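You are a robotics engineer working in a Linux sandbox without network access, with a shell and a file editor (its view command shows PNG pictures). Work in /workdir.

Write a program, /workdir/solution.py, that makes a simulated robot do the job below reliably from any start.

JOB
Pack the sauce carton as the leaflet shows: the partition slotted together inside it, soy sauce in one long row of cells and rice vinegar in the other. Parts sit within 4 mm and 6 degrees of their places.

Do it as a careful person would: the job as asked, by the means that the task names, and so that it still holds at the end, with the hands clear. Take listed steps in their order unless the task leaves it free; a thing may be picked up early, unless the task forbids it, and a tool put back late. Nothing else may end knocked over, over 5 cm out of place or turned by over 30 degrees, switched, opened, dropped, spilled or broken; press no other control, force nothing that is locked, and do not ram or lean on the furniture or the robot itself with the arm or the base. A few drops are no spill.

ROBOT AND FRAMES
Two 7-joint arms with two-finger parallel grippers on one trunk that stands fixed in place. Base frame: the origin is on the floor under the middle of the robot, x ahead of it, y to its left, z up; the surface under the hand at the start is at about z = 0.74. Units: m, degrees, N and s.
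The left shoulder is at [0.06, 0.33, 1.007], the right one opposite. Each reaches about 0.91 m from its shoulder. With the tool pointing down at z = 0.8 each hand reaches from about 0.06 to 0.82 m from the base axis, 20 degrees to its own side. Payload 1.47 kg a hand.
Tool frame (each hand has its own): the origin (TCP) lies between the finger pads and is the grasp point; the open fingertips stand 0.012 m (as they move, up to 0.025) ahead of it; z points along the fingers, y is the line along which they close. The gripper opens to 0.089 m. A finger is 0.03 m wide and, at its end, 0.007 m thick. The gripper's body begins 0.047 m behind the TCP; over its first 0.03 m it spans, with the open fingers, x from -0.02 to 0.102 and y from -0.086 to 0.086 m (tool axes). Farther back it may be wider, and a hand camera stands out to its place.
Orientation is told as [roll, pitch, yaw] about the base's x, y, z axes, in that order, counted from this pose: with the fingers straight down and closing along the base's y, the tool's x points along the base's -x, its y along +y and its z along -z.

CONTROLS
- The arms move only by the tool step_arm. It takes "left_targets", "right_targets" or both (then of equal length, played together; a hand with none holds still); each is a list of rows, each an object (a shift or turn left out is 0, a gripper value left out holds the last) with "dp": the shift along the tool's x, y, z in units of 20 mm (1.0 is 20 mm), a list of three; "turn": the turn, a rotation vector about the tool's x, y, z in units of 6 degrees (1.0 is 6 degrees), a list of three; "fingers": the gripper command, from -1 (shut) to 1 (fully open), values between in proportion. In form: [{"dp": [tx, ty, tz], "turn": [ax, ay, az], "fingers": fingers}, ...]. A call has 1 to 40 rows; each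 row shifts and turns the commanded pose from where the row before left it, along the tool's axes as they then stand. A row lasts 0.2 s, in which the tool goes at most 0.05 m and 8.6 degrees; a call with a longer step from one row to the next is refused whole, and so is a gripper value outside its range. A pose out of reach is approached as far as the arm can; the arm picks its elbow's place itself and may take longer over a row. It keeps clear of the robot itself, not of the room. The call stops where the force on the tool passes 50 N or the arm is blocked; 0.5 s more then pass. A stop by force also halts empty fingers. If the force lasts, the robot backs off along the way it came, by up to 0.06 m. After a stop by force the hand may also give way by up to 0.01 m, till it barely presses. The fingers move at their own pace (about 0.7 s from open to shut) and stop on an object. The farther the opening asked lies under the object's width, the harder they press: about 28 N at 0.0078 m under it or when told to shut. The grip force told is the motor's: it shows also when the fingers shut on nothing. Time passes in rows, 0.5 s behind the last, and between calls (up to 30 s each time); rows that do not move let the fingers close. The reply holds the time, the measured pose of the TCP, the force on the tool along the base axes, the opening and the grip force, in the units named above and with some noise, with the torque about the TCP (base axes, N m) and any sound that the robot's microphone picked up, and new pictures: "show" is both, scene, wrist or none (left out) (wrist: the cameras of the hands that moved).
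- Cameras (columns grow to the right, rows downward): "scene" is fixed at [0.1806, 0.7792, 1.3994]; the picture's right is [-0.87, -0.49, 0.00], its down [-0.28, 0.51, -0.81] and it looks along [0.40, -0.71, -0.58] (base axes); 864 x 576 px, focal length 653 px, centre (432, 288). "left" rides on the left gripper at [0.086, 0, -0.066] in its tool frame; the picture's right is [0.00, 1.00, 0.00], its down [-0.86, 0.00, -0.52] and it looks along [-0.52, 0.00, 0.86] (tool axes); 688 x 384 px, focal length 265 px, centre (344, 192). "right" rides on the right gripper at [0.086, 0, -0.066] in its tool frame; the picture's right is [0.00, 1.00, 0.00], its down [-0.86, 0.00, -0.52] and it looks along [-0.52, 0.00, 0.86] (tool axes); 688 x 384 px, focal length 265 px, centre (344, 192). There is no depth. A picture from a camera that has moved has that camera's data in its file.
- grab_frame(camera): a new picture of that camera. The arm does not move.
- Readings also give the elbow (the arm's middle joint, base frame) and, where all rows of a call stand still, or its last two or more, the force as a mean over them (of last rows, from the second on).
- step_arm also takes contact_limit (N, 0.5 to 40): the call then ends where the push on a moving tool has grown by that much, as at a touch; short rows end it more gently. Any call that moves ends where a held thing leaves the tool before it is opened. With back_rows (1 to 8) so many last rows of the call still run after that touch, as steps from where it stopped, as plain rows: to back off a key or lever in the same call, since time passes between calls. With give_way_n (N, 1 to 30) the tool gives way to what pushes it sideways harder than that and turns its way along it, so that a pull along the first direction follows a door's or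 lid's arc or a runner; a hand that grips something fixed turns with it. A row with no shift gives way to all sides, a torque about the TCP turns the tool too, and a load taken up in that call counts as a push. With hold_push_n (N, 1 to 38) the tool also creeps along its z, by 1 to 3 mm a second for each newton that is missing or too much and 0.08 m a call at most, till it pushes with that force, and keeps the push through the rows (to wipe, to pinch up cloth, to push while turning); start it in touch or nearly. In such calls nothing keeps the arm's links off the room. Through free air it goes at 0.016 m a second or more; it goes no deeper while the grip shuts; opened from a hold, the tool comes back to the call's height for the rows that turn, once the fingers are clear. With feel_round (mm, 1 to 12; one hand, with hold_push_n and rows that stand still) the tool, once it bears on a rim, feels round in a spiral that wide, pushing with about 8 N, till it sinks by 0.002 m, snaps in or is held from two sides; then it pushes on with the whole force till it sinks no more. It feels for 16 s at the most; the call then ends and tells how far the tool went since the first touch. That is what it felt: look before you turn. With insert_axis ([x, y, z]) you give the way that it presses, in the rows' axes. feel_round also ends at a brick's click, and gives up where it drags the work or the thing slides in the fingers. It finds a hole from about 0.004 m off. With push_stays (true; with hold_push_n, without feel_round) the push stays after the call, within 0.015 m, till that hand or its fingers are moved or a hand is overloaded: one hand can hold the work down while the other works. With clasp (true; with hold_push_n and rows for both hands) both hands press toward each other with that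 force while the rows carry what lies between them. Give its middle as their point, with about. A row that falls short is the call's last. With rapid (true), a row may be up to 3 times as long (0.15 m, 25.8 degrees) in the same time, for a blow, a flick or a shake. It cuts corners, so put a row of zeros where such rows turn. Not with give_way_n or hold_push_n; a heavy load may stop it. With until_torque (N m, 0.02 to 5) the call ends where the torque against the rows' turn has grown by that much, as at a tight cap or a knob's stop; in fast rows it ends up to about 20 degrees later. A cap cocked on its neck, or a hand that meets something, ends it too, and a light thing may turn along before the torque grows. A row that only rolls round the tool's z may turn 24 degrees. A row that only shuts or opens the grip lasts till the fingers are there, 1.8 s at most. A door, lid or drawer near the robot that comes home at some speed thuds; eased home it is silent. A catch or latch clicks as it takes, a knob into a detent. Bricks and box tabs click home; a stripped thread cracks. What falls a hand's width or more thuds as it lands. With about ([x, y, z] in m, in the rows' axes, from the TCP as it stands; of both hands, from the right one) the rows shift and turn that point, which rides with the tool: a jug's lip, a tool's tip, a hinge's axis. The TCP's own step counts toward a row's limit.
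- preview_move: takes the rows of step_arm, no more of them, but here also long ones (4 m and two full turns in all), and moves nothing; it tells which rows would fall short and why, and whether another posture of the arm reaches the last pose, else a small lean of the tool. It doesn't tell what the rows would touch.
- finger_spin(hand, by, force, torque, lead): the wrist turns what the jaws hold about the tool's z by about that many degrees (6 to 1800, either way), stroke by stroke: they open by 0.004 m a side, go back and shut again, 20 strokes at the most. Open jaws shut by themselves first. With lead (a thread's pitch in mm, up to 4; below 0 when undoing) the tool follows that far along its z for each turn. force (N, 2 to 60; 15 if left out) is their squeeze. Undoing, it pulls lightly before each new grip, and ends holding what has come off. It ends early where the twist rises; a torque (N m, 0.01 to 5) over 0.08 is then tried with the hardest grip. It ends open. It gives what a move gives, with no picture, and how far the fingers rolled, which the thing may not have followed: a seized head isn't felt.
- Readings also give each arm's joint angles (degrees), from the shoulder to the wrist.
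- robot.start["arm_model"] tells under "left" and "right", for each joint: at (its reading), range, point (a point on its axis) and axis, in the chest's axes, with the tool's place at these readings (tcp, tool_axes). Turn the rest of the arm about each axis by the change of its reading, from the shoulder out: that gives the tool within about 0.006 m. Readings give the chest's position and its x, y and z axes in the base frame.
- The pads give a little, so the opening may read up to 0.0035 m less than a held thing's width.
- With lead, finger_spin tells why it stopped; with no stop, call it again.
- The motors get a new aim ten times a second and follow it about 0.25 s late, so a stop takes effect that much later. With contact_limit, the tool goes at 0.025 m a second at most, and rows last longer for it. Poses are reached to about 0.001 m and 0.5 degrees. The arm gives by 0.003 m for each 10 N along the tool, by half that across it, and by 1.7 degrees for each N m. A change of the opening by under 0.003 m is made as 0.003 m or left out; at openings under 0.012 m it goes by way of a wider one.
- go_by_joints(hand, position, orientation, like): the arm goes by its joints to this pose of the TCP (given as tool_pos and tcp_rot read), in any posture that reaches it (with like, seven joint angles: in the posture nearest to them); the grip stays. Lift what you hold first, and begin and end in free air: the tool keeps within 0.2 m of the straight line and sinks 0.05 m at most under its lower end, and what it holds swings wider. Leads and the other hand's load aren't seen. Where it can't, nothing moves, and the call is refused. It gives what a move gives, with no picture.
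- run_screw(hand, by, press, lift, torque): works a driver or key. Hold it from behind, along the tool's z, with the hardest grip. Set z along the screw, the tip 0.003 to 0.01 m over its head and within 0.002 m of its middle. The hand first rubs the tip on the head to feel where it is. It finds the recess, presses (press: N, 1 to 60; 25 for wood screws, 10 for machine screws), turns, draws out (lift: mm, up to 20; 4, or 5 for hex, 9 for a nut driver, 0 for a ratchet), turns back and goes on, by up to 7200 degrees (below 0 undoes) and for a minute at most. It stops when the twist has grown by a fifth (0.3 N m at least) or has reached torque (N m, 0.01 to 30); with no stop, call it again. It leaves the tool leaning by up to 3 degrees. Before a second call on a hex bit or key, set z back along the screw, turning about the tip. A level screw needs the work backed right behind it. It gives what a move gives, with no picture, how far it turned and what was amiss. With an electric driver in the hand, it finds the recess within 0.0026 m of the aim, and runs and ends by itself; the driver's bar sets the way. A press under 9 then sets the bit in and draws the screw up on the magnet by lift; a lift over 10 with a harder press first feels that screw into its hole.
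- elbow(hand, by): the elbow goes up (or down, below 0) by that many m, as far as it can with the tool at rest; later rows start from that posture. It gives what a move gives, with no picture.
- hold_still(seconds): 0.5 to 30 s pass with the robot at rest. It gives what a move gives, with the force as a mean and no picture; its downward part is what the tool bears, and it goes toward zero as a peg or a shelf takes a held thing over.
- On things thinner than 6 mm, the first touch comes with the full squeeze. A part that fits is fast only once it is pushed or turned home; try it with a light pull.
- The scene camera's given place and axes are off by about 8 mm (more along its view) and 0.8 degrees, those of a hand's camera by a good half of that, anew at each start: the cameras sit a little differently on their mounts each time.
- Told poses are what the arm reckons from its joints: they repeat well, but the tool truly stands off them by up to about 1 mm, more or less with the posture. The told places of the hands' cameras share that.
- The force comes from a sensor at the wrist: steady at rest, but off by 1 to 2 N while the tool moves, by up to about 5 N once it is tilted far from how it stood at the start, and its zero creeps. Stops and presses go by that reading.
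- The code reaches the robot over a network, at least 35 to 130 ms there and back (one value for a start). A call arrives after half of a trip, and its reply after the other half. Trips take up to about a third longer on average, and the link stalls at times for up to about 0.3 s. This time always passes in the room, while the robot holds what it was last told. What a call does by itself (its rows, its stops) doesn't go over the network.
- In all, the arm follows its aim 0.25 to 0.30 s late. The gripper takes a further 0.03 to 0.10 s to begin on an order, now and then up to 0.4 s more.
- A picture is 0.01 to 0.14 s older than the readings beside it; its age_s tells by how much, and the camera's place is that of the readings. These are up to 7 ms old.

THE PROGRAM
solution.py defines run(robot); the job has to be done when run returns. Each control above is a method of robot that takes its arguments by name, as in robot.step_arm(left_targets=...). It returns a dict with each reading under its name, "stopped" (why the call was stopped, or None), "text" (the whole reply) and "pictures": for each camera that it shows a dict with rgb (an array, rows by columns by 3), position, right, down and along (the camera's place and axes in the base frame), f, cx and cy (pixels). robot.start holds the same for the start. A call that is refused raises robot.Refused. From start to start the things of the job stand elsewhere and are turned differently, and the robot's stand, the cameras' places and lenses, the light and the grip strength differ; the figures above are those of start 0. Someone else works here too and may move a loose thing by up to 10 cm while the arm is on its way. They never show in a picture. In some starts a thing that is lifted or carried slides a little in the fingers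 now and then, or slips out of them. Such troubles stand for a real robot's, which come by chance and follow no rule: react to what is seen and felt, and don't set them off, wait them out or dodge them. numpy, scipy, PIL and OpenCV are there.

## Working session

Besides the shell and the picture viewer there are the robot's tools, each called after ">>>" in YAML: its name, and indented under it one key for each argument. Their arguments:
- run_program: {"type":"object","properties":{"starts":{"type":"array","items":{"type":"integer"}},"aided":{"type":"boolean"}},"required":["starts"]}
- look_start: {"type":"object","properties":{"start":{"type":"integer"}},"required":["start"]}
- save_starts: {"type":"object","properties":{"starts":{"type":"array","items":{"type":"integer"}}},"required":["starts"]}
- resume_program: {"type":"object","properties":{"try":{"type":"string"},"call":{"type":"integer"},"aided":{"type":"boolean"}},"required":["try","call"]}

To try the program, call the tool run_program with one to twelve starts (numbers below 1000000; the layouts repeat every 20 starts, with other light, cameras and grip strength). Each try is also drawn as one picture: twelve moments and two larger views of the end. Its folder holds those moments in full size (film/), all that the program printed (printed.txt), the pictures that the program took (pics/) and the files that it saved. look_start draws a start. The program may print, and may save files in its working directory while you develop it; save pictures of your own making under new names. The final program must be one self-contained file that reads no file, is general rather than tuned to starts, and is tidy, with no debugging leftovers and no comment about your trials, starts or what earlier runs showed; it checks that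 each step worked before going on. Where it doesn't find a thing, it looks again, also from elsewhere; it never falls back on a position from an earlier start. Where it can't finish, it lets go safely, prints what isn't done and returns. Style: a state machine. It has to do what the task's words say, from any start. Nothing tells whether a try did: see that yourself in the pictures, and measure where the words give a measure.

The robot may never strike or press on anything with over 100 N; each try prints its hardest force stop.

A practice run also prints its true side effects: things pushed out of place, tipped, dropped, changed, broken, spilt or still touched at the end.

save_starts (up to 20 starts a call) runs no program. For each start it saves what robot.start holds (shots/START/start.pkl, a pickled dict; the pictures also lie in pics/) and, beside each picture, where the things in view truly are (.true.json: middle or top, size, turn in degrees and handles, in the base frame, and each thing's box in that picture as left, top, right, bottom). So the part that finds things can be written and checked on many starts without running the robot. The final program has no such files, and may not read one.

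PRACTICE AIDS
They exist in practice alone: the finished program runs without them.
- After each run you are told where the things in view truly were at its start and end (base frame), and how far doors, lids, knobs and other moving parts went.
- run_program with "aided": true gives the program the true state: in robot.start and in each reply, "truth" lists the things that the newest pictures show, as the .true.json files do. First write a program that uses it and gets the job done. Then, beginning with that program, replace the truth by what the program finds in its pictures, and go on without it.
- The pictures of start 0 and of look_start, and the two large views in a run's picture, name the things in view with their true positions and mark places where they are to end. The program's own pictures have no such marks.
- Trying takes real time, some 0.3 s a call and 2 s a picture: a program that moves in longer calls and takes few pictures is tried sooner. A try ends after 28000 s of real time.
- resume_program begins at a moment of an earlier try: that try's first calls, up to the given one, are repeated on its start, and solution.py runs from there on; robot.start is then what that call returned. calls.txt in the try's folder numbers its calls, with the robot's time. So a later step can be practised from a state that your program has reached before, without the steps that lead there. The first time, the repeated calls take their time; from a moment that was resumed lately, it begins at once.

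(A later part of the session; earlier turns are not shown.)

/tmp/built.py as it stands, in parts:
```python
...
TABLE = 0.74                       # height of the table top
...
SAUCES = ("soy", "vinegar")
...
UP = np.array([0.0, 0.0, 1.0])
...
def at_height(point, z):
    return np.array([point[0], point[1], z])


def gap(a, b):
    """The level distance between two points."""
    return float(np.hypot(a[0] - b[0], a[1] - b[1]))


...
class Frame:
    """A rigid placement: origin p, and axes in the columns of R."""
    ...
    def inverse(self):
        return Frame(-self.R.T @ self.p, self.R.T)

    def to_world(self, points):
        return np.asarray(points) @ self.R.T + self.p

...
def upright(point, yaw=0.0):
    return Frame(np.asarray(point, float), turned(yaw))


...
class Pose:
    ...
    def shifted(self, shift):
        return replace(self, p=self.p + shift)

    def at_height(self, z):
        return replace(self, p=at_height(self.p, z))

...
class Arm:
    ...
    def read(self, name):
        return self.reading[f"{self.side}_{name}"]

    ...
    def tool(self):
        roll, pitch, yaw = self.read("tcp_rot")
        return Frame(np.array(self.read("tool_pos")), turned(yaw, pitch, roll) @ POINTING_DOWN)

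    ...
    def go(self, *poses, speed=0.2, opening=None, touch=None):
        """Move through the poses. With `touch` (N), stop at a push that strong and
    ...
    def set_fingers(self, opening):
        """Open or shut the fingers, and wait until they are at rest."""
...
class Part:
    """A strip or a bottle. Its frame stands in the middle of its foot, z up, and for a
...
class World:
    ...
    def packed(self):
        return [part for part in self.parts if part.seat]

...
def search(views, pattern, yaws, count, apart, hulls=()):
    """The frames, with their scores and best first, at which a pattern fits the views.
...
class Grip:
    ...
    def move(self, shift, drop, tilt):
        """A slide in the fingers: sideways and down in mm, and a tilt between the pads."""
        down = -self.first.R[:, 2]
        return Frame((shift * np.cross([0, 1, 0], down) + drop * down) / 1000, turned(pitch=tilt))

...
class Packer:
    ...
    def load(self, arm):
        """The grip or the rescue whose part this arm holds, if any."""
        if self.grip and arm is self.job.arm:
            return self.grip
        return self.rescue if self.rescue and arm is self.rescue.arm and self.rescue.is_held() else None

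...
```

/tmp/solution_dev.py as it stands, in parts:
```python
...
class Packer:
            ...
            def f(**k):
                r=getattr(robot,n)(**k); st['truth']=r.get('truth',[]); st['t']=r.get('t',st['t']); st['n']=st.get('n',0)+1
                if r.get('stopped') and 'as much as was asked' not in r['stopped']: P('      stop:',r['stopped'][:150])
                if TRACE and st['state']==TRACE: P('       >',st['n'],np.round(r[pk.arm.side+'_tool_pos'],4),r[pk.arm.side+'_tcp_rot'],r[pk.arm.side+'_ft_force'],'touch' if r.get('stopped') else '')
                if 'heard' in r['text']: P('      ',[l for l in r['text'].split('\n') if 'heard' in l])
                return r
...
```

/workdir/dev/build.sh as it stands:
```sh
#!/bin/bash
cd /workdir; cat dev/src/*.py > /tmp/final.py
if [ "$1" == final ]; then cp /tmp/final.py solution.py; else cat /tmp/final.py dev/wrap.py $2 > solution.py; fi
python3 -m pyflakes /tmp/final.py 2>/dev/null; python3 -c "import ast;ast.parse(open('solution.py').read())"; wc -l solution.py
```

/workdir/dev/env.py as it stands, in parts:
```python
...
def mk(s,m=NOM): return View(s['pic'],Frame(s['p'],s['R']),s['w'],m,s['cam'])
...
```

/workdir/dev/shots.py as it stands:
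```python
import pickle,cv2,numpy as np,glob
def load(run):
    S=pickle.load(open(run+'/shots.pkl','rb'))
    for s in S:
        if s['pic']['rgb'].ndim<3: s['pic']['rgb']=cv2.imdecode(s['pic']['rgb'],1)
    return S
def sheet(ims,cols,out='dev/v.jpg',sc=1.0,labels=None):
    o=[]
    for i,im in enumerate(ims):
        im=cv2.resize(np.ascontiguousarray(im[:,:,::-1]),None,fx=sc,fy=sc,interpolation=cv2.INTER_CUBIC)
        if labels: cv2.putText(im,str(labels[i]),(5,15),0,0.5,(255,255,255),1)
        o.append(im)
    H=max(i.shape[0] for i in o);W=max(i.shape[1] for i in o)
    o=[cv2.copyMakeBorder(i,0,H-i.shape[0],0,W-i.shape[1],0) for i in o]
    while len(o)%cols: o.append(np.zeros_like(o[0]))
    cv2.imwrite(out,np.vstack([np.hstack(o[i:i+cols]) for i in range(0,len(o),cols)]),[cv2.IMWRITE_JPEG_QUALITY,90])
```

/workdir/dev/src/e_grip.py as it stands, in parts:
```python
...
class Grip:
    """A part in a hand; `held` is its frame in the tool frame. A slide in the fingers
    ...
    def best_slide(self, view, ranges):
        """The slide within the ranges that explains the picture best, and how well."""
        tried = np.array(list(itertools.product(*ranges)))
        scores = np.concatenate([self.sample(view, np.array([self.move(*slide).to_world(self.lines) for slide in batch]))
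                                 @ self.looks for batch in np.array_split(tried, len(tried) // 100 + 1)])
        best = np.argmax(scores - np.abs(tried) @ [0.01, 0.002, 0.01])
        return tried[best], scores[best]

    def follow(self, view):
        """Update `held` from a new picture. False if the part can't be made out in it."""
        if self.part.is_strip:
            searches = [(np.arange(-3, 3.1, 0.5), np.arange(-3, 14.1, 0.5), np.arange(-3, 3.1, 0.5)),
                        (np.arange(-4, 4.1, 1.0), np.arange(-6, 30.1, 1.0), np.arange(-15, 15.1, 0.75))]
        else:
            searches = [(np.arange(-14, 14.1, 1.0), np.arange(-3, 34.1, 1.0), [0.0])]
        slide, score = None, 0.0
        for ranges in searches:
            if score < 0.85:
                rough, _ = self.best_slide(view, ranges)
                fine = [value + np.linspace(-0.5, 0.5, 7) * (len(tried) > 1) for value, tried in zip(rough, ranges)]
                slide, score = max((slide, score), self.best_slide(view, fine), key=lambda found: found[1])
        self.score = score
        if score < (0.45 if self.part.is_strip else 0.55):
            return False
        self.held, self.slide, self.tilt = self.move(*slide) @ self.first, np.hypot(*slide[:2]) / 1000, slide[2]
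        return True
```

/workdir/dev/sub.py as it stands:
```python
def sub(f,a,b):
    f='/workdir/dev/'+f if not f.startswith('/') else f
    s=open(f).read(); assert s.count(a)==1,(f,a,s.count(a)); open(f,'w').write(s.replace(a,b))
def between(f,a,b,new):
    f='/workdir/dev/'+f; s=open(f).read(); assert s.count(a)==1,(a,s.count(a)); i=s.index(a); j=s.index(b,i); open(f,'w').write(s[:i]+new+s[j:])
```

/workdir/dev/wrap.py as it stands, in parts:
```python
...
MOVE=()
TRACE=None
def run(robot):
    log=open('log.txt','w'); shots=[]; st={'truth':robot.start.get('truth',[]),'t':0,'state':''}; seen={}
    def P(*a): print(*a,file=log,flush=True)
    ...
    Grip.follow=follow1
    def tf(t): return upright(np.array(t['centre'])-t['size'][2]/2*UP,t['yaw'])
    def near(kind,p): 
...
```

```bash
cd /workdir; python3 - <<'EOF'
import re
for l in open('/tmp/c.txt'):
    m=re.search(r' ([\d.]+) slide ([\d.]+) -> \[(.*?)\] ([\d.]+)',l)
    if not m: print(l.strip()); continue
    t=float(m.group(3).split()[2])
    if abs(t)>1.9 or (float(m.group(1))<0.55 and l[:3]>'033'): print(l.strip()[:120])
EOF
```

```text
023_start122 79 soy 0.43 slide 0.0 -> [ 0.2  0.  -5.3] 0.47 base shift [-13.2  -0.   -0.6] ('true', 0, [array([-0.1,  0.
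037_start218 199 vinegar 0.54 slide 0.0 -> [ 0.3 -0.2 -0.7] 0.56 base shift [-1.3 -0.  -0.2] ('true', 0, [array([1.3, 0.
037_start218 200 vinegar 0.52 slide 0.0 -> [ 0.2  0.  -0.3] 0.52 base shift [-0.7  0.  -0. ] ('true', 0, [array([ 0.9, -
038_start220 77 soy 0.48 slide 0.0 -> [-3.5  6.7  1. ] 0.59 base shift [-2.7  0.   6.2]
041_start228 117 vinegar 0.51 slide 0.0 -> [ 0.3 -0.2  0. ] 0.51 base shift [ 0.3 -0.  -0.2]
041_start228 118 vinegar 0.43 slide 0.0 -> [ 0.2  2.3 -0.3] 0.44 base shift [-0.7  0.   2.3]
041_start229 42 soy 0.70 slide 0.4 -> [ 4.5 -5.  -2. ] 0.79 base shift [-0.2 -0.  -5.4]
041_start231 86 vinegar 0.44 slide 0.0 -> [ 0.3 -0.2 -2. ] 0.48 base shift [-4.7  0.  -0.2]
041_start231 87 vinegar 0.39 slide 0.0 -> [ 1.2 -1.   0.3] 0.39 base shift [ 2. -0. -1.]
041_start233 74 vinegar 0.38 slide 0.0 -> [ 1.2 -1.   0. ] 0.37 base shift [ 1.2  0.  -1. ]
041_start233 75 vinegar 0.44 slide 0.0 -> [ 0.3 -0.2  0.3] 0.44 base shift [ 1.2  0.  -0.2]
041_start240 49 soy 0.51 slide 0.0 -> [ 0.2 -0.5  0. ] 0.50 base shift [ 0.3 -0.  -0.4]
046_start245 80 soy 0.44 slide 0.0 -> [-1.3 -5.   2.3] 0.51 base shift [ 6.7  0.  -1.1]
046_start251 136 vinegar 0.27 slide 0.4 -> [-3.7 13.  -5.7] 0.70 base shift [-17.4   0.   12. ]
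046_start251 137 vinegar 0.31 slide 0.4 -> [-3.7 13.  -6. ] 0.67 base shift [-18.2   0.   11.9]
046_start251 138 vinegar 0.28 slide 0.4 -> [-4.3 14.3 -6. ] 0.69 base shift [-18.8  -0.   13.2]
046_start251 139 vinegar 0.33 slide 0.4 -> [-2.2 11.5 -7. ] 0.68 base shift [-19.1   0.   10.1]
046_start251 140 vinegar 0.28 slide 0.4 -> [-2.2 11.5 -7. ] 0.69 base shift [-19.1   0.   10.1]
046_start251 141 vinegar 0.31 slide 0.4 -> [-3.7 13.  -7. ] 0.64 base shift [-20.6  -0.   11.6]
046_start251 142 vinegar 0.27 slide 0.4 -> [-4.3 14.3 -7. ] 0.68 base shift [-21.3   0.   13. ]
046_start251 143 vinegar 0.29 slide 0.4 -> [-4.3 14.3 -7.3] 0.63 base shift [-22.1  -0.   12.9]
046_start251 144 vinegar 0.25 slide 0.4 -> [-4.3 14.3 -7.3] 0.67 base shift [-22.1  -0.   12.9]
046_start251 145 vinegar 0.27 slide 0.4 -> [-2.2 11.5 -8.7] 0.66 base shift [-23.2   0.    9.6]
046_start251 146 vinegar 0.25 slide 0.4 -> [-2.2 11.5 -8.7] 0.65 base shift [-23.2   0.    9.6]
046_start251 147 vinegar 0.24 slide 0.4 -> [-4.3 14.3 -8.3] 0.62 base shift [-24.5   0.   12.5]
046_start251 148 vinegar 0.25 slide 0.4 -> [-3.7 13.7 -8.7] 0.64 base shift [-24.7   0.   11.7]
046_start251 149 vinegar 0.26 slide 0.4 -> [-2.2 11.5 -9. ] 0.60 base shift [-24.   -0.    9.4]
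046_start251 150 vinegar 0.24 slide 0.4 -> [-2.2 11.5 -9.3] 0.63 base shift [-24.8   0.    9.3]
046_start251 151 vinegar 0.32 slide 0.4 -> [-3.7 13.7 -9.3] 0.58 base shift [-26.3  -0.   11.5]
046_start251 152 vinegar 0.24 slide 0.4 -> [ -1.3  10.7 -10. ] 0.62 base shift [-25.5  -0.    8.2]
046_start251 153 vinegar 0.31 slide 0.4 -> [ -2.2  11.5 -10. ] 0.58 base shift [-26.4  -0.    9. ]
046_start251 154 vinegar 0.27 slide 0.4 -> [ -3.5  13.5 -10. ] 0.60 base shift [-27.7   0.   11. ]
046_start251 155 vinegar 0.30 slide 0.4 -> [ -0.7  10.  -11. ] 0.61 base shift [-27.3   0.    7.1]
046_start251 156 vinegar 0.44 slide 0.4 -> [ -4.3  14.3 -10. ] 0.76 base shift [-28.5  -0.   11.9]
809 [0.24 0.27 0.66 0.78 0.85 0.95]
```

```bash
cd /workdir/dev; python3 - <<'EOF'
exec(open('/workdir/dev/sub.py').read())
between('src/e_grip.py','''        if self.part.is_strip:
            searches''','''        self.held, self.slide, self.tilt =''','''        if self.part.is_strip:
            least, enough = 0.45, 0.85
            searches = [(np.arange(-3, 3.1, 0.5), np.arange(-3, 14.1, 0.5), np.arange(-3, 3.1, 0.5)),
                        (np.arange(-4, 4.1, 1.0), np.arange(-6, 30.1, 1.0), np.arange(-15, 15.1, 0.75))]
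        else:       # a small swing of a bottle looks like a shift, and is taken for one
            least, enough = 0.55, 0.55
            searches = [(np.arange(-14, 14.1, 1.0), np.arange(-3, 34.1, 1.0), [0.0]),
                        (np.arange(-12, 12.1, 1.5), np.arange(-3, 34.1, 1.5), np.r_[-15:-1, 2:16])]
        slide, score = None, 0.0
        for ranges in searches:
            if score < enough:
                rough, _ = self.best_slide(view, ranges)
                fine = [value + np.linspace(-0.5, 0.5, 7) * (len(tried) > 1) for value, tried in zip(rough, ranges)]
                slide, score = max((slide, score), self.best_slide(view, fine), key=lambda found: found[1])
        self.score = score
        if score < least:
            return False
''')
sub('wrap.py','''TRACE=None
''','''TRACE=None
SWING=()
''')
sub('wrap.py','''    def tf(t):''','''    init0=Grip.__init__
    def init1(g,part,held,view):
        init0(g,part,held,view)
        if len(pk.world.packed()) in SWING and not part.is_strip and pk.job.seat and not st.get(('swung',len(pk.world.packed()))):
            st['swung',len(pk.world.packed())]=True; a=pk.job.arm; home=a.aim; ang=float(rng.uniform(2,10)*rng.choice([1,-1])); up=float(rng.uniform(0,0.011))
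            a.set_fingers(0.04); a.go(replace(home,p=home.p+up*UP,pitch=home.pitch+ang)); a.set_fingers(0.); a.go(a.aim.shifted(0.03*UP),speed=0.05); a.go(home.shifted(0.04*UP),speed=0.05); a.aim=a.aim
            P('   SWING %.1f up %.1f'%(ang,up*1e3),'shot',len(shots))
    Grip.__init__=init1
    def tf(t):''')
EOF
echo "SWING=(4,5,6,7,8,9,10,11)" > /tmp/cfgs.py; ./build.sh x /tmp/cfgs.py
```

```text
2505 solution.py
```

>>> run_program:
  starts: [248,253,254]
  aided: true

```text
start 248: the program ran to its end; ended at 972 s after 567 calls; force stops 0; side effects: none; picture: runs/047_start248/film.png
truly, at the start (base frame, m): open sauce carton middle [0.542, -0.072, 0.773], turned -77.0 degrees; long partition strip middle [0.591, 0.228, 0.795], turned -100.0 degrees; short partition strip middle [0.522, 0.182, 0.795], turned -100.0 degrees; short partition strip middle [0.665, 0.274, 0.795], turned -100.0 degrees; short partition strip middle [0.488, 0.305, 0.795], turned -100.0 degrees; soy sauce bottle middle [0.723, -0.102, 0.815], turned -109.0 degrees; soy sauce bottle middle [0.466, -0.517, 0.815], turned 161.0 degrees; soy sauce bottle middle [0.554, -0.478, 0.815], turned 138.0 degrees; soy sauce bottle middle [0.768, -0.187, 0.815], turned -7.0 degrees; rice vinegar bottle middle [0.655, -0.241, 0.815], turned -175.0 degrees; rice vinegar bottle middle [0.545, -0.316, 0.815], turned -59.0 degrees; rice vinegar bottle middle [0.646, -0.495, 0.815], turned 158.0 degrees; rice vinegar bottle middle [0.717, -0.362, 0.815], turned 17.0 degrees; strip holder middle [0.567, 0.233, 0.753], turned -100.0 degrees
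truly, at the end (base frame, m): open sauce carton middle [0.541, -0.07, 0.773], turned -77.0 degrees; long partition strip middle [0.541, -0.07, 0.789], turned 103.0 degrees; short partition strip middle [0.541, -0.07, 0.789], turned 13.0 degrees; short partition strip middle [0.553, -0.125, 0.789], turned -166.0 degrees; short partition strip middle [0.528, -0.015, 0.789], turned -165.0 degrees; soy sauce bottle middle [0.547, 0.018, 0.819], turned -93.0 degrees; soy sauce bottle middle [0.589, -0.146, 0.819], turned -154.0 degrees; soy sauce bottle middle [0.574, -0.092, 0.819], turned 180.0 degrees; soy sauce bottle middle [0.563, -0.036, 0.819], turned 12.0 degrees; rice vinegar bottle middle [0.494, 0.003, 0.819], turned -147.0 degrees; rice vinegar bottle middle [0.506, -0.049, 0.819], turned -29.0 degrees; rice vinegar bottle middle [0.533, -0.159, 0.819], turned -167.0 degrees; rice vinegar bottle middle [0.521, -0.104, 0.819], turned 46.0 degrees
The carton is packed.

start 253: the program ran to its end; ended at 1018 s after 591 calls; force stops 0; side effects: none; picture: runs/047_start253/film.png
truly, at the start (base frame, m): open sauce carton middle [0.43, -0.005, 0.773], turned -98.0 degrees; long partition strip middle [0.63, 0.266, 0.795], turned -92.0 degrees; short partition strip middle [0.569, 0.21, 0.795], turned -92.0 degrees; short partition strip middle [0.697, 0.322, 0.795], turned -92.0 degrees; short partition strip middle [0.517, 0.328, 0.795], turned -92.0 degrees; soy sauce bottle middle [0.713, -0.472, 0.815], turned 129.0 degrees; soy sauce bottle middle [0.514, -0.402, 0.815], turned -48.0 degrees; soy sauce bottle middle [0.433, -0.382, 0.815], turned 84.0 degrees; soy sauce bottle middle [0.563, 0.017, 0.815], turned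 49.0 degrees; rice vinegar bottle middle [0.593, -0.127, 0.815], turned 146.0 degrees; rice vinegar bottle middle [0.604, -0.549, 0.815], turned 55.0 degrees; rice vinegar bottle middle [0.694, -0.235, 0.815], turned 81.0 degrees; rice vinegar bottle middle [0.654, -0.312, 0.815], turned 140.0 degrees; strip holder middle [0.605, 0.267, 0.753], turned -92.0 degrees
truly, at the end (base frame, m): open sauce carton middle [0.43, -0.001, 0.773], turned -98.0 degrees; long partition strip middle [0.43, -0.001, 0.789], turned 81.0 degrees; short partition strip middle [0.43, -0.001, 0.789], turned -9.0 degrees; short partition strip middle [0.439, 0.054, 0.789], turned 172.0 degrees; short partition strip middle [0.422, -0.056, 0.789], turned 173.0 degrees; soy sauce bottle middle [0.445, -0.088, 0.819], turned 173.0 degrees; soy sauce bottle middle [0.453, -0.033, 0.819], turned -3.0 degrees; soy sauce bottle middle [0.462, 0.024, 0.819], turned 140.0 degrees; soy sauce bottle middle [0.471, 0.081, 0.819], turned 56.0 degrees; rice vinegar bottle middle [0.416, 0.087, 0.819], turned 174.0 degrees; rice vinegar bottle middle [0.39, -0.08, 0.819], turned 113.0 degrees; rice vinegar bottle middle [0.407, 0.03, 0.819], turned 119.0 degrees; rice vinegar bottle middle [0.399, -0.025, 0.819], turned 180.0 degrees
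INSERT: the right arm did not get to its pose: stopped in row 2 (right hand): the held thing left the tool; the commanded pose is now the measured one
The carton is packed.

start 254: the program ran to its end; ended at 851 s after 496 calls; force stops 0; side effects: none; picture: runs/047_start254/film.png
truly, at the start (base frame, m): open sauce carton middle [0.393, 0.047, 0.773], turned -8.0 degrees; long partition strip middle [0.55, 0.304, 0.795], turned -93.0 degrees; short partition strip middle [0.487, 0.249, 0.795], turned -93.0 degrees; short partition strip middle [0.617, 0.359, 0.795], turned -93.0 degrees; short partition strip middle [0.437, 0.367, 0.795], turned -93.0 degrees; soy sauce bottle middle [0.528, -0.141, 0.815], turned -56.0 degrees; soy sauce bottle middle [0.504, -0.386, 0.815], turned -163.0 degrees; soy sauce bottle middle [0.599, -0.286, 0.815], turned 124.0 degrees; soy sauce bottle middle [0.354, -0.428, 0.815], turned -8.0 degrees; rice vinegar bottle middle [0.514, -0.479, 0.815], turned -53.0 degrees; rice vinegar bottle middle [0.435, -0.293, 0.815], turned -61.0 degrees; rice vinegar bottle middle [0.308, -0.137, 0.815], turned -174.0 degrees; rice vinegar bottle middle [0.563, 0.001, 0.815], turned 1.0 degrees; strip holder middle [0.525, 0.305, 0.753], turned -93.0 degrees
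truly, at the end (base frame, m): open sauce carton middle [0.39, 0.047, 0.773], turned -8.0 degrees; long partition strip middle [0.389, 0.047, 0.789], turned 172.0 degrees; short partition strip middle [0.389, 0.047, 0.789], turned -97.0 degrees; short partition strip middle [0.333, 0.055, 0.789], turned 83.0 degrees; short partition strip middle [0.444, 0.039, 0.789], turned 82.0 degrees; soy sauce bottle middle [0.477, 0.065, 0.819], turned -34.0 degrees; soy sauce bottle middle [0.366, 0.08, 0.819], turned -102.0 degrees; soy sauce bottle middle [0.42, 0.072, 0.819], turned 167.0 degrees; soy sauce bottle middle [0.311, 0.087, 0.819], turned 69.0 degrees; rice vinegar bottle middle [0.302, 0.029, 0.819], turned 21.0 degrees; rice vinegar bottle middle [0.358, 0.023, 0.819], turned -15.0 degrees; rice vinegar bottle middle [0.412, 0.016, 0.819], turned -167.0 degrees; rice vinegar bottle middle [0.472, 0.01, 0.819], turned 7.0 degrees
The carton is packed.
```

```bash
cd /workdir; for n in 248 253 254; do echo == $n; grep -E "SWING|carry slide|blocked|seen|!!|recover" runs/047_start$n/log.txt | grep -v "end " | tail -n +5 | cut -c1-110; done
```

```text
== 248
     seen [ 0.  -1.8] 1.1 TRUE [-0.3  0.3  0. ] tilt 1 yaw 1 proud -0.9[44.5 32. ] 
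   SWING 3.6 up 5.3 shot 49
    carry slide 3.2 tilt -5.0 score 0.62 INSERT shot 50
     seen [-0.8 -2.4] TRUE [-0.  -2.6  0. ] tilt 0  
   SWING -7.6 up 0.9 shot 54
    carry slide 5.8 tilt 8.3 score 0.64 INSERT shot 55
     seen [-1.1  1.5] TRUE [-0.1  0.8  0. ] tilt 0  
   SWING -7.5 up 1.3 shot 59
    carry slide 1.2 tilt 7.3 score 0.81 INSERT shot 60
     seen [-0.2 -1. ] TRUE [ 0.7 -1.   0. ] tilt 0  
   SWING 3.5 up 7.7 shot 64
    carry slide 20.3 tilt 0.0 score 0.62 INSERT shot 65
     seen [-0.2  1.4] TRUE [0.5 1.4 0. ] tilt 0  
   SWING 6.3 up 0.2 shot 84
    carry slide 21.1 tilt 0.0 score 0.65 INSERT shot 85
     seen [ 2.2 -0.2] TRUE [ 2.7 -1.1  0. ] tilt 0  
   SWING 3.2 up 5.1 shot 104
    carry slide 16.9 tilt 0.0 score 0.68 INSERT shot 105
     seen [-0.4 -0.7] TRUE [-0.2 -1.1  0. ] tilt 0  
   SWING -7.6 up 7.9 shot 124
    carry slide 10.1 tilt 8.0 score 0.83 INSERT shot 125
     seen [-0.1  1.4] TRUE [0.5 1.1 0. ] tilt 0  
   SWING 2.7 up 3.3 shot 129
    carry slide 12.2 tilt 0.0 score 0.74 INSERT shot 130
     seen [0.3 0.5] TRUE [0.5 0.4 0. ] tilt 0  
== 253
   SWING -8.6 up 2.7 shot 43
    carry slide 5.0 tilt 9.0 score 0.76 INSERT shot 44
     seen [-1.9  0.6] TRUE [-2.5  0.9  0. ] tilt 0  
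   SWING 6.3 up 5.5 shot 48
    carry slide 10.0 tilt -5.0 score 0.76 INSERT shot 49
    carry slide 23.2 tilt 0.0 score 0.82 INSERT shot 64
  !! insert t=418.5 call 244 shot 64: Setback('the right arm did not get to its pose: stopped in row 2 (right 
recover -> SURVEY t 423.4 []
     seen [-0.2 -0.5] TRUE [-0.1  0.1  0. ] tilt 0  
   SWING 7.2 up 4.5 shot 83
    carry slide 3.5 tilt -7.5 score 0.73 INSERT shot 84
     seen [ 0.3 -1.3] TRUE [ 0.4 -1.   0. ] tilt 0  
   SWING -6.0 up 10.0 shot 88
    carry slide 12.5 tilt 0.0 score 0.59 INSERT shot 89
     seen [ 0.1 -0.6] TRUE [-0.3 -1.3  0. ] tilt 0  
   SWING 9.0 up 10.9 shot 108
    carry slide 11.1 tilt -9.2 score 0.74 INSERT shot 109
     seen [0.4 0.2] TRUE [-0.8  2.1  0. ] tilt 0  
   SWING 3.3 up 7.3 shot 128
    carry slide 20.9 tilt 0.0 score 0.73 INSERT shot 129
     seen [1.2 0.9] TRUE [0.6 1.2 0. ] tilt 0  
   SWING -3.5 up 5.5 shot 148
    carry slide 6.5 tilt 0.0 score 0.73 INSERT shot 149
     seen [0.5 0.9] TRUE [-0.   0.9  0. ] tilt 0  
   SWING -8.4 up 3.9 shot 153
    carry slide 3.8 tilt 8.0 score 0.86 INSERT shot 154
     seen [0.4 0.2] TRUE [-0.6 -0.4  0. ] tilt 0  
== 254
   SWING -9.7 up 1.2 shot 43
    carry slide 1.3 tilt 9.7 score 0.85 INSERT shot 44
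     seen [-0.5  0.5] TRUE [-0.7  1.7  0. ] tilt 0  
   SWING 6.6 up 4.1 shot 48
    carry slide 5.6 tilt -6.2 score 0.71 INSERT shot 49
     seen [-1.6  0. ] TRUE [-1.9  0.7  0. ] tilt 0  
   SWING 9.3 up 0.1 shot 53
    carry slide 1.2 tilt -9.2 score 0.67 INSERT shot 54
     seen [0.1 0.7] TRUE [-0.2  1.1  0. ] tilt 0  
   SWING 8.7 up 9.5 shot 58
    carry slide 9.6 tilt -8.5 score 0.84 INSERT shot 59
     seen [0.8 0.5] TRUE [0.6 0.4 0. ] tilt 0  
   SWING -6.5 up 0.9 shot 78
    carry slide 2.8 tilt 6.8 score 0.84 INSERT shot 79
     seen [1.5 1.1] TRUE [2. 3. 0.] tilt 0  
   SWING 9.8 up 4.1 shot 83
    carry slide 2.7 tilt -10.2 score 0.63 INSERT shot 84
     seen [-1.9  0.2] TRUE [-2.   0.6  0. ] tilt 0  
   SWING 6.1 up 0.8 shot 88
    carry slide 22.6 tilt 0.0 score 0.77 INSERT shot 89
     seen [0.6 0.4] TRUE [-0.2  0.   0. ] tilt 0  
   SWING 4.3 up 10.5 shot 108
    carry slide 22.5 tilt 0.0 score 0.70 INSERT shot 109
     seen [ 0.2 -1.1] TRUE [-0.3 -1.8  0. ] tilt 0  
```

```bash
cd /workdir; cat > /tmp/t4.py <<'EOF'
exec(open('/workdir/dev/env.py').read())
out=[]
for run in sys.argv[2:]:
    S=load(run); g=None
    for i,s in enumerate(S):
        t=s['tag'].split()
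        if len(t)<2 or t[1] not in SAUCES: g=None; continue
        if t[0]=='pick':
            g=None
            if 0.024<s['w']<0.029 and abs(s['p'][2]-0.88)<0.006:
                v=mk(s,Frame(*s['mount'])); part=Part(t[1],upright(at_height(s['p'],TABLE))); g=Grip(part,v.tool.inverse()@part.frame,v); i0=i
        elif t[0]=='carry' and g and 0.024<s['w']<0.029:
            T=[x for x in s['truth'] if 'bottle' in x['name'] and gap(x['centre'],s['p'])<0.04 and x['centre'][2]>0.83]
            if not T: continue
            v=mk(s,Frame(*s['mount'])); res=[]
            for ranges in [(np.arange(-14, 14.1, 1.0), np.arange(-3, 34.1, 1.0), [0.0]),(np.arange(-12, 12.1, 1.5), np.arange(-3, 34.1, 1.5), np.r_[-15:-1, 2:16])]:
                if res and res[0][1]>0.7 and np.hypot(*res[0][0][:2])<3 and '047' not in run: break
                rough,_=g.best_slide(v,ranges); fine=[value + np.linspace(-0.5, 0.5, 7) * (len(tried) > 1) for value, tried in zip(rough, ranges)]
                sl,sc=g.best_slide(v,fine); f=v.tool@g.move(*sl)@g.first
                res.append((sl,sc,(f.to_world(0.075*UP)-T[0]['centre'])@v.tool.R*1e3))
            if len(res)==2: out.append((run,i,T[0]['tilt'],v.tool.R[2,0],res))
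pickle.dump(out,open(sys.argv[1],'wb'))
EOF
R=($(ls -d runs/*/shots.pkl | xargs -n1 dirname | awk -F'[/_]' '$2>=18 && $2!=23 && $2!=46 && $2!=41')); export OMP_NUM_THREADS=1 OPENBLAS_NUM_THREADS=1; h=$((${#R[@]}*1/3)); (timeout 560 python3 /tmp/t4.py /tmp/s1.pkl ${R[@]:0:$h} > /tmp/c1.txt 2>&1 &) ; sleep 3; timeout 560 python3 /tmp/t4.py /tmp/s2.pkl ${R[@]:$h} > /tmp/c2.txt 2>&1; sleep 15; cat /tmp/c1.txt /tmp/c2.txt; python3 - <<'EOF'
import pickle,numpy as np
np.set_printoptions(suppress=True)
O=pickle.load(open('/tmp/s1.pkl','rb'))+pickle.load(open('/tmp/s2.pkl','rb'))
nat=[o for o in O if '047' not in o[0]]
d=np.array([o[4][1][1]-o[4][0][1] for o in nat]); print(len(nat),np.percentile(d,[0,25,50,75,90,99,100]).round(2))
for run,i,t,p,res in O:
    if '047' in run and (t>1 or abs(p)>0.02) and res[0][1]>0.5 or '047' not in run and res[1][1]-res[0][1]>0.02:
        print(run[5:],i,'tilt',t,'pitch %.0f'%np.degrees(np.arcsin(p)),*['| %s %.2f err %s'%(r[0].round(0),r[1],r[2].round(0)) for r in res])
EOF
```

```text
189 [-0.14 -0.02  0.02  0.04  0.08  0.13  0.15]
018_start63 45 tilt 1 pitch 15 | [-0.  0.  0.] 0.58 err [-1.  1. -0.] | [-4.  7.  2.] 0.63 err [-5.  1.  6.]
018_start63 65 tilt 0 pitch -0 | [2. 2. 0.] 0.72 err [ 1.  1. -2.] | [-2.  8.  2.] 0.83 err [-1.  1.  3.]
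018_start64 45 tilt 0 pitch 15 | [-1. 26.  0.] 0.57 err [-2.  1.  4.] | [-3. 30.  2.] 0.63 err [-4.  1.  9.]
018_start64 65 tilt 0 pitch 15 | [ 0. -0.  0.] 0.65 err [ 1.  1. -0.] | [-4.  8.  2.] 0.72 err [-4.  1.  8.]
018_start76 46 tilt 1 pitch 0 | [ 0. 14.  0.] 0.72 err [-2. -0.  1.] | [-4. 19.  2.] 0.74 err [-4. -0.  6.]
019_start71 105 tilt 0 pitch -0 | [-0.  6.  0.] 0.81 err [-0. -0.  1.] | [-4. 10.  2.] 0.83 err [-2. -0.  5.]
019_start71 179 tilt 0 pitch -0 | [0. 7. 0.] 0.81 err [-0. -0.  1.] | [-4. 12.  2.] 0.83 err [-2. -0.  5.]
019_start71 188 tilt 0 pitch -0 | [0. 5. 0.] 0.75 err [-1. -1.  1.] | [-4. 10.  2.] 0.81 err [-3. -1.  5.]
019_start71 189 tilt 0 pitch -0 | [0. 5. 0.] 0.77 err [-0. -1. -0.] | [-4. 10.  2.] 0.81 err [-3. -1.  5.]
019_start71 190 tilt 0 pitch -0 | [0. 5. 0.] 0.76 err [ 0. -1.  0.] | [-4. 10.  2.] 0.81 err [-2. -1.  5.]
019_start71 191 tilt 0 pitch -0 | [0. 5. 0.] 0.76 err [-1. -1.  1.] | [-4. 10.  2.] 0.80 err [-3. -1.  5.]
019_start71 274 tilt 0 pitch 0 | [0. 6. 0.] 0.80 err [-1. -0.  1.] | [-4. 12.  2.] 0.85 err [-3. -0.  6.]
019_start71 275 tilt 0 pitch 1 | [0. 6. 0.] 0.82 err [ 0. -0.  0.] | [-4. 12.  2.] 0.85 err [-2. -0.  5.]
019_start71 276 tilt 0 pitch 0 | [0. 6. 0.] 0.80 err [-0. -1. -0.] | [-4. 12.  2.] 0.85 err [-2. -1.  5.]
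019_start71 277 tilt 0 pitch 0 | [-1.  8.  0.] 0.80 err [-1. -1.  1.] | [-4. 12.  2.] 0.84 err [-3. -1.  5.]
019_start72 47 tilt 0 pitch 0 | [0. 0. 0.] 0.67 err [ 0. -1.  0.] | [-4.  4.  2.] 0.73 err [-2. -1.  5.]
019_start72 66 tilt 0 pitch -0 | [ 0. -0.  0.] 0.69 err [-0.  0. -0.] | [ 3. -3. -2.] 0.76 err [ 1.  0. -3.]
019_start72 67 tilt 0 pitch -0 | [0. 0. 0.] 0.67 err [-0. -1.  0.] | [ 3. -3. -2.] 0.73 err [ 1. -1. -3.]
019_start74 76 tilt 0 pitch -0 | [ 1. -2.  0.] 0.69 err [ 1.  0. -1.] | [-4.  4.  2.] 0.80 err [-2.  0.  5.]
019_start74 77 tilt 0 pitch -0 | [0. 0. 0.] 0.69 err [ 0. -0.  0.] | [-4.  4.  2.] 0.72 err [-2. -0.  5.]
019_start77 62 tilt 0 pitch 15 | [-0.  0.  0.] 0.66 err [-2.  2. -0.] | [-4.  7.  2.] 0.75 err [-5.  2.  6.]
022_start71 65 tilt 1 pitch -0 | [-0.  0.  0.] 0.66 err [-1.  1.  1.] | [ 3. -3. -2.] 0.71 err [ 1.  1. -3.]
032_start144 59 tilt 0 pitch 15 | [0. 0. 0.] 0.69 err [ 0. -0. -0.] | [-4.  8.  2.] 0.73 err [-4. -0.  7.]
032_start144 88 tilt 0 pitch 15 | [ 1. -2.  0.] 0.56 err [ 1. -0. -2.] | [-4.  7.  2.] 0.62 err [-5. -0.  6.]
032_start146 73 tilt 0 pitch 15 | [ 0. -0.  0.] 0.69 err [-0.  2. -1.] | [-4.  9.  2.] 0.73 err [-5.  2.  8.]
032_start150 62 tilt 1 pitch 0 | [ 4. 12.  0.] 0.72 err [-0.  1.  1.] | [ 0. 16.  2.] 0.78 err [-2.  1.  5.]
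032_start150 66 tilt 0 pitch -0 | [-1.  1.  0.] 0.50 err [-3.  0.  5.] | [ 1. -1. -2.] 0.53 err [-2.  0.  3.]
032_start150 67 tilt 1 pitch 1 | [-1.  2.  0.] 0.49 err [-3.  0.  5.] | [ 1. -1. -2.] 0.52 err [-2.  0.  3.]
032_start151 62 tilt 0 pitch -0 | [0. 0. 0.] 0.69 err [-0.  1. -0.] | [ 3. -3. -2.] 0.77 err [ 1.  1. -3.]
033_start153 91 tilt 0 pitch 0 | [0. 0. 0.] 0.38 err [-0.  1.  0.] | [-3.  4.  2.] 0.52 err [-1.  1.  4.]
033_start153 92 tilt 0 pitch 0 | [ 1. -2.  0.] 0.40 err [ 1.  0. -1.] | [-4.  5.  2.] 0.51 err [-2.  0.  5.]
033_start153 96 tilt 0 pitch 0 | [ 2. -3.  0.] 0.48 err [ 3.  1. -3.] | [-4.  4.  2.] 0.55 err [-1.  1.  5.]
033_start153 97 tilt 0 pitch 0 | [ 1. -2.  0.] 0.43 err [ 1.  1. -1.] | [-4.  4.  2.] 0.53 err [-2.  1.  5.]
033_start153 101 tilt 0 pitch 0 | [ 3. -4.  0.] 0.50 err [ 2.  1. -4.] | [ 3. -4. -2.] 0.58 err [ 1.  1. -4.]
033_start153 102 tilt 0 pitch -0 | [ 0. -0.  0.] 0.41 err [ 0.  0. -0.] | [-4.  4.  2.] 0.54 err [-2.  0.  4.]
033_start153 106 tilt 0 pitch 0 | [ 0. -0.  0.] 0.48 err [-0.  0. -0.] | [ 3. -3. -2.] 0.62 err [ 1.  0. -3.]
033_start153 107 tilt 0 pitch -0 | [0. 0. 0.] 0.41 err [-0.  1.  0.] | [ 3. -4. -2.] 0.52 err [ 1.  1. -3.]
033_start153 108 tilt 0 pitch -0 | [0. 0. 0.] 0.40 err [-0.  1.  0.] | [ 3. -4. -2.] 0.52 err [ 1.  1. -3.]
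033_start153 109 tilt 0 pitch 0 | [ 0. -0.  0.] 0.46 err [-0.  1. -1.] | [-4.  4.  2.] 0.59 err [-2.  1.  4.]
033_start153 113 tilt 0 pitch -0 | [ 1. -2.  0.] 0.55 err [ 1.  1. -1.] | [-4.  4.  2.] 0.66 err [-2.  1.  5.]
033_start153 114 tilt 0 pitch -0 | [0. 0. 0.] 0.48 err [-0.  1. -0.] | [-4.  4.  2.] 0.53 err [-2.  1.  4.]
033_start153 133 tilt 0 pitch 0 | [0. 0. 0.] 0.64 err [-0.  0.  0.] | [ 3. -4. -2.] 0.72 err [ 1.  0. -3.]
033_start159 93 tilt 0 pitch 0 | [ 0. -0.  0.] 0.65 err [-0. -0. -1.] | [-4.  4.  2.] 0.71 err [-3. -0.  4.]
033_start159 94 tilt 0 pitch 0 | [ 0. -0.  0.] 0.64 err [-0.  0. -0.] | [-4.  4.  2.] 0.68 err [-3.  0.  5.]
035_start153 75 tilt 0 pitch -0 | [ 0. -0.  0.] 0.70 err [ 0.  0. -1.] | [-4.  4.  2.] 0.80 err [-2.  0.  4.]
035_start153 95 tilt 0 pitch -0 | [ 0. -0.  0.] 0.67 err [-1.  1. -0.] | [-4.  4.  2.] 0.71 err [-3.  1.  4.]
035_start160 106 tilt 1 pitch 15 | [0. 0. 0.] 0.62 err [-0.  1. -0.] | [-4.  8.  2.] 0.64 err [-5.  1.  6.]
036_start203 47 tilt 0 pitch 15 | [-1.  2.  0.] 0.53 err [-1. -2.  1.] | [-4.  7.  2.] 0.63 err [-3. -2.  6.]
036_start205 61 tilt 0 pitch 40 | [-3. -3.  0.] 0.44 err [-0.  0. -4.] | [-2. -4.  3.] 0.48 err [ 4.  0. -2.]
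036_start205 62 tilt 0 pitch 40 | [-3. -3.  0.] 0.46 err [-0.  0. -4.] | [-3. -2.  4.] 0.49 err [ 4.  0. -0.]
036_start205 95 tilt 0 pitch 40 | [-3. -4.  0.] 0.45 err [-1. -0. -5.] | [-3. -4.  6.] 0.47 err [ 5. -0. -1.]
036_start205 96 tilt 0 pitch 40 | [-3. -4.  0.] 0.41 err [-1. -0. -4.] | [-3. -4.  6.] 0.45 err [ 4. -0. -1.]
036_start205 129 tilt 0 pitch 40 | [-3. -4.  0.] 0.42 err [ 0.  1. -4.] | [-2. -4.  4.] 0.44 err [ 5.  1. -1.]
036_start205 163 tilt 0 pitch 40 | [-3. -4.  0.] 0.46 err [-0.  1. -5.] | [-3. -2.  6.] 0.49 err [4. 1. 0.]
036_start205 164 tilt 0 pitch 40 | [-3. -4.  0.] 0.46 err [-1.  1. -4.] | [-3. -4.  6.] 0.50 err [ 5.  1. -1.]
036_start205 214 tilt 0 pitch 40 | [-0.  4.  0.] 0.40 err [-1.  1.  3.] | [-2. -4.  2.] 0.43 err [ 4.  1. -2.]
036_start205 215 tilt 0 pitch 40 | [-0.  4.  0.] 0.39 err [-1.  1.  3.] | [-2. -4.  2.] 0.43 err [ 4.  1. -2.]
036_start205 231 tilt 0 pitch 40 | [-3. -4.  0.] 0.45 err [ 0.  0. -4.] | [-2. -4.  3.] 0.48 err [ 4.  0. -2.]
036_start205 232 tilt 0 pitch 40 | [-3. -4.  0.] 0.44 err [ 0.  0. -4.] | [-2. -4.  3.] 0.46 err [ 4.  0. -1.]
036_start205 248 tilt 0 pitch 40 | [-3. -2.  0.] 0.49 err [-1.  0. -4.] | [-2. -4.  3.] 0.51 err [ 3.  0. -2.]
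036_start205 249 tilt 0 pitch 40 | [-3. -2.  0.] 0.50 err [-1.  0. -4.] | [-2. -4.  3.] 0.52 err [ 3.  0. -1.]
036_start205 265 tilt 1 pitch 40 | [-3. -4.  0.] 0.47 err [-0.  0. -5.] | [-3. -2.  6.] 0.50 err [ 4.  0. -0.]
036_start205 266 tilt 1 pitch 40 | [-3. -4.  0.] 0.48 err [-0.  0. -5.] | [-3. -4.  6.] 0.51 err [ 5.  0. -1.]
036_start205 282 tilt 0 pitch 40 | [-3. -2.  0.] 0.44 err [-1.  1. -3.] | [-2. -4.  3.] 0.47 err [ 4.  1. -1.]
036_start205 283 tilt 0 pitch 40 | [-3. -3.  0.] 0.44 err [ 0.  1. -4.] | [-2. -2.  4.] 0.46 err [4. 1. 1.]
036_start205 299 tilt 0 pitch 40 | [-3. -4.  0.] 0.43 err [ 0.  1. -4.] | [-2. -4.  4.] 0.47 err [ 5.  1. -1.]
036_start205 300 tilt 0 pitch 40 | [-3. -4.  0.] 0.45 err [ 0.  1. -4.] | [-2. -4.  4.] 0.49 err [ 5.  1. -1.]
036_start205 316 tilt 0 pitch 40 | [-3. -2.  0.] 0.44 err [-0.  1. -4.] | [-2. -4.  3.] 0.49 err [ 4.  1. -2.]
036_start205 317 tilt 0 pitch 40 | [-3. -3.  0.] 0.46 err [ 0.  1. -4.] | [-2. -4.  3.] 0.49 err [ 4.  1. -1.]
036_start205 333 tilt 1 pitch 40 | [-3. -2.  0.] 0.47 err [-0.  0. -3.] | [-2. -4.  3.] 0.50 err [ 4.  0. -1.]
036_start205 334 tilt 1 pitch 40 | [-3. -2.  0.] 0.46 err [-1.  0. -3.] | [-3. -0.  5.] 0.48 err [3. 0. 2.]
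036_start205 350 tilt 0 pitch 40 | [-3. -4.  0.] 0.46 err [-0.  0. -5.] | [-3. -4.  6.] 0.50 err [ 5.  0. -1.]
036_start205 351 tilt 0 pitch 40 | [-3. -4.  0.] 0.46 err [-0.  0. -5.] | [-3. -4.  6.] 0.50 err [ 5.  0. -1.]
036_start205 367 tilt 0 pitch 40 | [-3. -4.  0.] 0.40 err [ 0.  1. -4.] | [-2. -4.  3.] 0.43 err [ 4.  1. -1.]
036_start205 368 tilt 0 pitch 40 | [-3. -4.  0.] 0.40 err [ 0.  1. -4.] | [-2. -4.  3.] 0.44 err [ 4.  1. -1.]
036_start205 384 tilt 0 pitch 40 | [-3. -4.  0.] 0.43 err [ 0.  0. -5.] | [-2. -3.  6.] 0.46 err [5. 0. 0.]
036_start205 385 tilt 0 pitch 40 | [-3. -4.  0.] 0.43 err [ 0.  0. -5.] | [-3. -4.  6.] 0.47 err [ 5.  0. -1.]
036_start205 418 tilt 0 pitch 40 | [-3. -3.  0.] 0.44 err [-0.  1. -4.] | [-2. -3.  6.] 0.47 err [ 5.  1. -0.]
036_start205 419 tilt 0 pitch 40 | [-3. -3.  0.] 0.45 err [-0.  1. -4.] | [-3. -4.  6.] 0.48 err [ 5.  1. -1.]
036_start205 453 tilt 1 pitch 40 | [-3. -4.  0.] 0.47 err [ 0.  0. -4.] | [-2. -4.  4.] 0.49 err [ 5.  0. -1.]
036_start205 469 tilt 0 pitch 40 | [-3. -3.  0.] 0.42 err [-1.  1. -4.] | [-2. -4.  3.] 0.47 err [ 3.  1. -1.]
036_start205 470 tilt 0 pitch 40 | [-3. -3.  0.] 0.43 err [-1.  1. -4.] | [-2. -4.  4.] 0.47 err [ 3.  1. -1.]
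036_start205 486 tilt 0 pitch 40 | [-3. -4.  0.] 0.43 err [-0.  1. -5.] | [-4. -2.  2.] 0.46 err [ 0.  1. -3.]
036_start205 503 tilt 0 pitch 40 | [-3. -4.  0.] 0.43 err [-1.  1. -5.] | [-4. -4.  3.] 0.49 err [ 1.  1. -3.]
036_start205 504 tilt 0 pitch 40 | [-3. -4.  0.] 0.44 err [-1.  1. -5.] | [-4. -4.  2.] 0.47 err [ 1.  1. -3.]
036_start205 520 tilt 0 pitch 40 | [-3. -3.  0.] 0.46 err [-0.  1. -4.] | [-3. -4.  6.] 0.48 err [ 5.  1. -0.]
036_start206 113 tilt 0 pitch 15 | [ 1. -2.  0.] 0.64 err [ 0.  1. -1.] | [-4.  9.  2.] 0.74 err [-6.  1.  8.]
036_start208 52 tilt 1 pitch -0 | [ 0. -0.  0.] 0.69 err [ 1. -0. -0.] | [-4.  4.  2.] 0.74 err [-1. -0.  4.]
036_start211 57 tilt 0 pitch 0 | [ 0. -0.  0.] 0.66 err [-0.  0. -0.] | [-4.  4.  2.] 0.70 err [-3.  0.  4.]
037_start212 141 tilt 0 pitch 0 | [0. 0. 0.] 0.67 err [-1.  0.  0.] | [ 3. -4. -2.] 0.74 err [ 1.  0. -4.]
037_start214 119 tilt 2 pitch -2 | [10. 14.  0.] 0.70 err [-1. -0.  2.] | [ 5. 20.  2.] 0.75 err [-3. -0.  8.]
037_start215 145 tilt 1 pitch 24 | [-1.  2.  0.] 0.59 err [-1.  0.  1.] | [-0.  0.  2.] 0.63 err [2. 0. 1.]
037_start217 105 tilt 0 pitch 15 | [-1.  2.  0.] 0.69 err [-1. -0.  2.] | [-4.  7.  2.] 0.71 err [-4. -0.  6.]
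037_start218 199 tilt 0 pitch -0 | [-0.  0.  0.] 0.54 err [1. 1. 4.] | [ 2. -2. -2.] 0.59 err [2. 1. 2.]
037_start225 146 tilt 0 pitch 0 | [-0.  0.  0.] 0.70 err [-0. -1.  1.] | [-4.  4.  2.] 0.80 err [-2. -1.  5.]
037_start225 147 tilt 1 pitch 0 | [-0.  0.  0.] 0.70 err [0. 0. 0.] | [-4.  4.  2.] 0.74 err [-2.  0.  4.]
040_start224 56 tilt 0 pitch 15 | [ 0. -0.  0.] 0.68 err [ 0.  1. -0.] | [-4.  7.  2.] 0.72 err [-4.  1.  6.]
040_start224 85 tilt 0 pitch 15 | [ 1. -2.  0.] 0.65 err [ 1.  1. -2.] | [-4.  7.  2.] 0.69 err [-4.  1.  6.]
047_start248 49 tilt 4 pitch 15 | [-11.  25.   0.] 0.57 err [-12.  -1.  17.] | [ 0.  4. -4.] 0.69 err [-1. -1. -1.]
047_start248 54 tilt 8 pitch 15 | [ 1. -2.  0.] 0.50 err [-8. -1. -4.] | [ 0. -1.  7.] 0.64 err [-1. -1. -2.]
047_start248 64 tilt 4 pitch -0 | [-9. 18.  0.] 0.62 err [-6. -1. 11.] | [-4. 13. -2.] 0.72 err [-3. -1.  6.]
047_start248 65 tilt 4 pitch -0 | [-9. 18.  0.] 0.62 err [-6. -1. 11.] | [ 1.  6. -4.] 0.77 err [-1. -1. -1.]
047_start248 84 tilt 6 pitch 0 | [-14.  16.   0.] 0.65 err [-9. -1. 16.] | [-3.  4. -5.] 0.76 err [-3. -1.  4.]
047_start248 85 tilt 6 pitch 0 | [-14.  16.   0.] 0.66 err [-9.  0. 16.] | [-3.  4. -5.] 0.78 err [-4.  0.  4.]
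047_start248 104 tilt 3 pitch 0 | [-9. 14.  0.] 0.67 err [-5. -1.  8.] | [-0.  5. -4.] 0.82 err [-1. -1. -1.]
047_start248 105 tilt 3 pitch 0 | [-9. 14.  0.] 0.69 err [-5. -0.  9.] | [-1.  6. -4.] 0.84 err [-1. -0.  0.]
047_start248 129 tilt 3 pitch 0 | [-6. 10.  0.] 0.75 err [-5. -0.  7.] | [-3.  7. -2.] 0.81 err [-4. -0.  4.]
047_start248 130 tilt 3 pitch 0 | [-6. 10.  0.] 0.74 err [-6. -1.  7.] | [-1.  5. -2.] 0.86 err [-3. -1.  1.]
047_start253 88 tilt 6 pitch 0 | [12. -4.  0.] 0.60 err [  4.  -2. -14.] | [ 1. 11.  6.] 0.90 err [-0. -2.  0.]
047_start253 89 tilt 6 pitch 0 | [12. -4.  0.] 0.60 err [  4.  -2. -14.] | [ 1. 11.  6.] 0.90 err [-1. -2.  1.]
047_start253 128 tilt 3 pitch 0 | [-10.  19.   0.] 0.73 err [-6. -1. 12.] | [-4. 12. -2.] 0.85 err [-2. -1.  5.]
047_start253 129 tilt 4 pitch -0 | [-10.  18.   0.] 0.73 err [-5. -1. 11.] | [-4. 12. -2.] 0.84 err [-2. -2.  4.]
047_start253 148 tilt 3 pitch 0 | [ 6. -2.  0.] 0.65 err [ 2. -1. -7.] | [0. 6. 3.] 0.86 err [-0. -1.  0.]
047_start253 149 tilt 3 pitch 0 | [ 6. -2.  0.] 0.73 err [ 3. -1. -7.] | [0. 6. 3.] 0.88 err [ 1. -1.  0.]
047_start254 88 tilt 6 pitch -0 | [-14.  17.   0.] 0.77 err [-8.  0. 16.] | [-3.  5. -5.] 0.77 err [-2.  0.  4.]
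047_start254 89 tilt 6 pitch -0 | [-14.  17.   0.] 0.76 err [-8. -0. 16.] | [-3.  5. -5.] 0.77 err [-2. -0.  3.]
047_start254 108 tilt 5 pitch -0 | [-10.  22.   0.] 0.72 err [-5. -0. 12.] | [-4. 14. -3.] 0.77 err [-2. -0.  5.]
047_start254 109 tilt 5 pitch -0 | [-9. 20.  0.] 0.70 err [-4.  0. 11.] | [-4. 14. -3.] 0.78 err [-3.  1.  5.]
```

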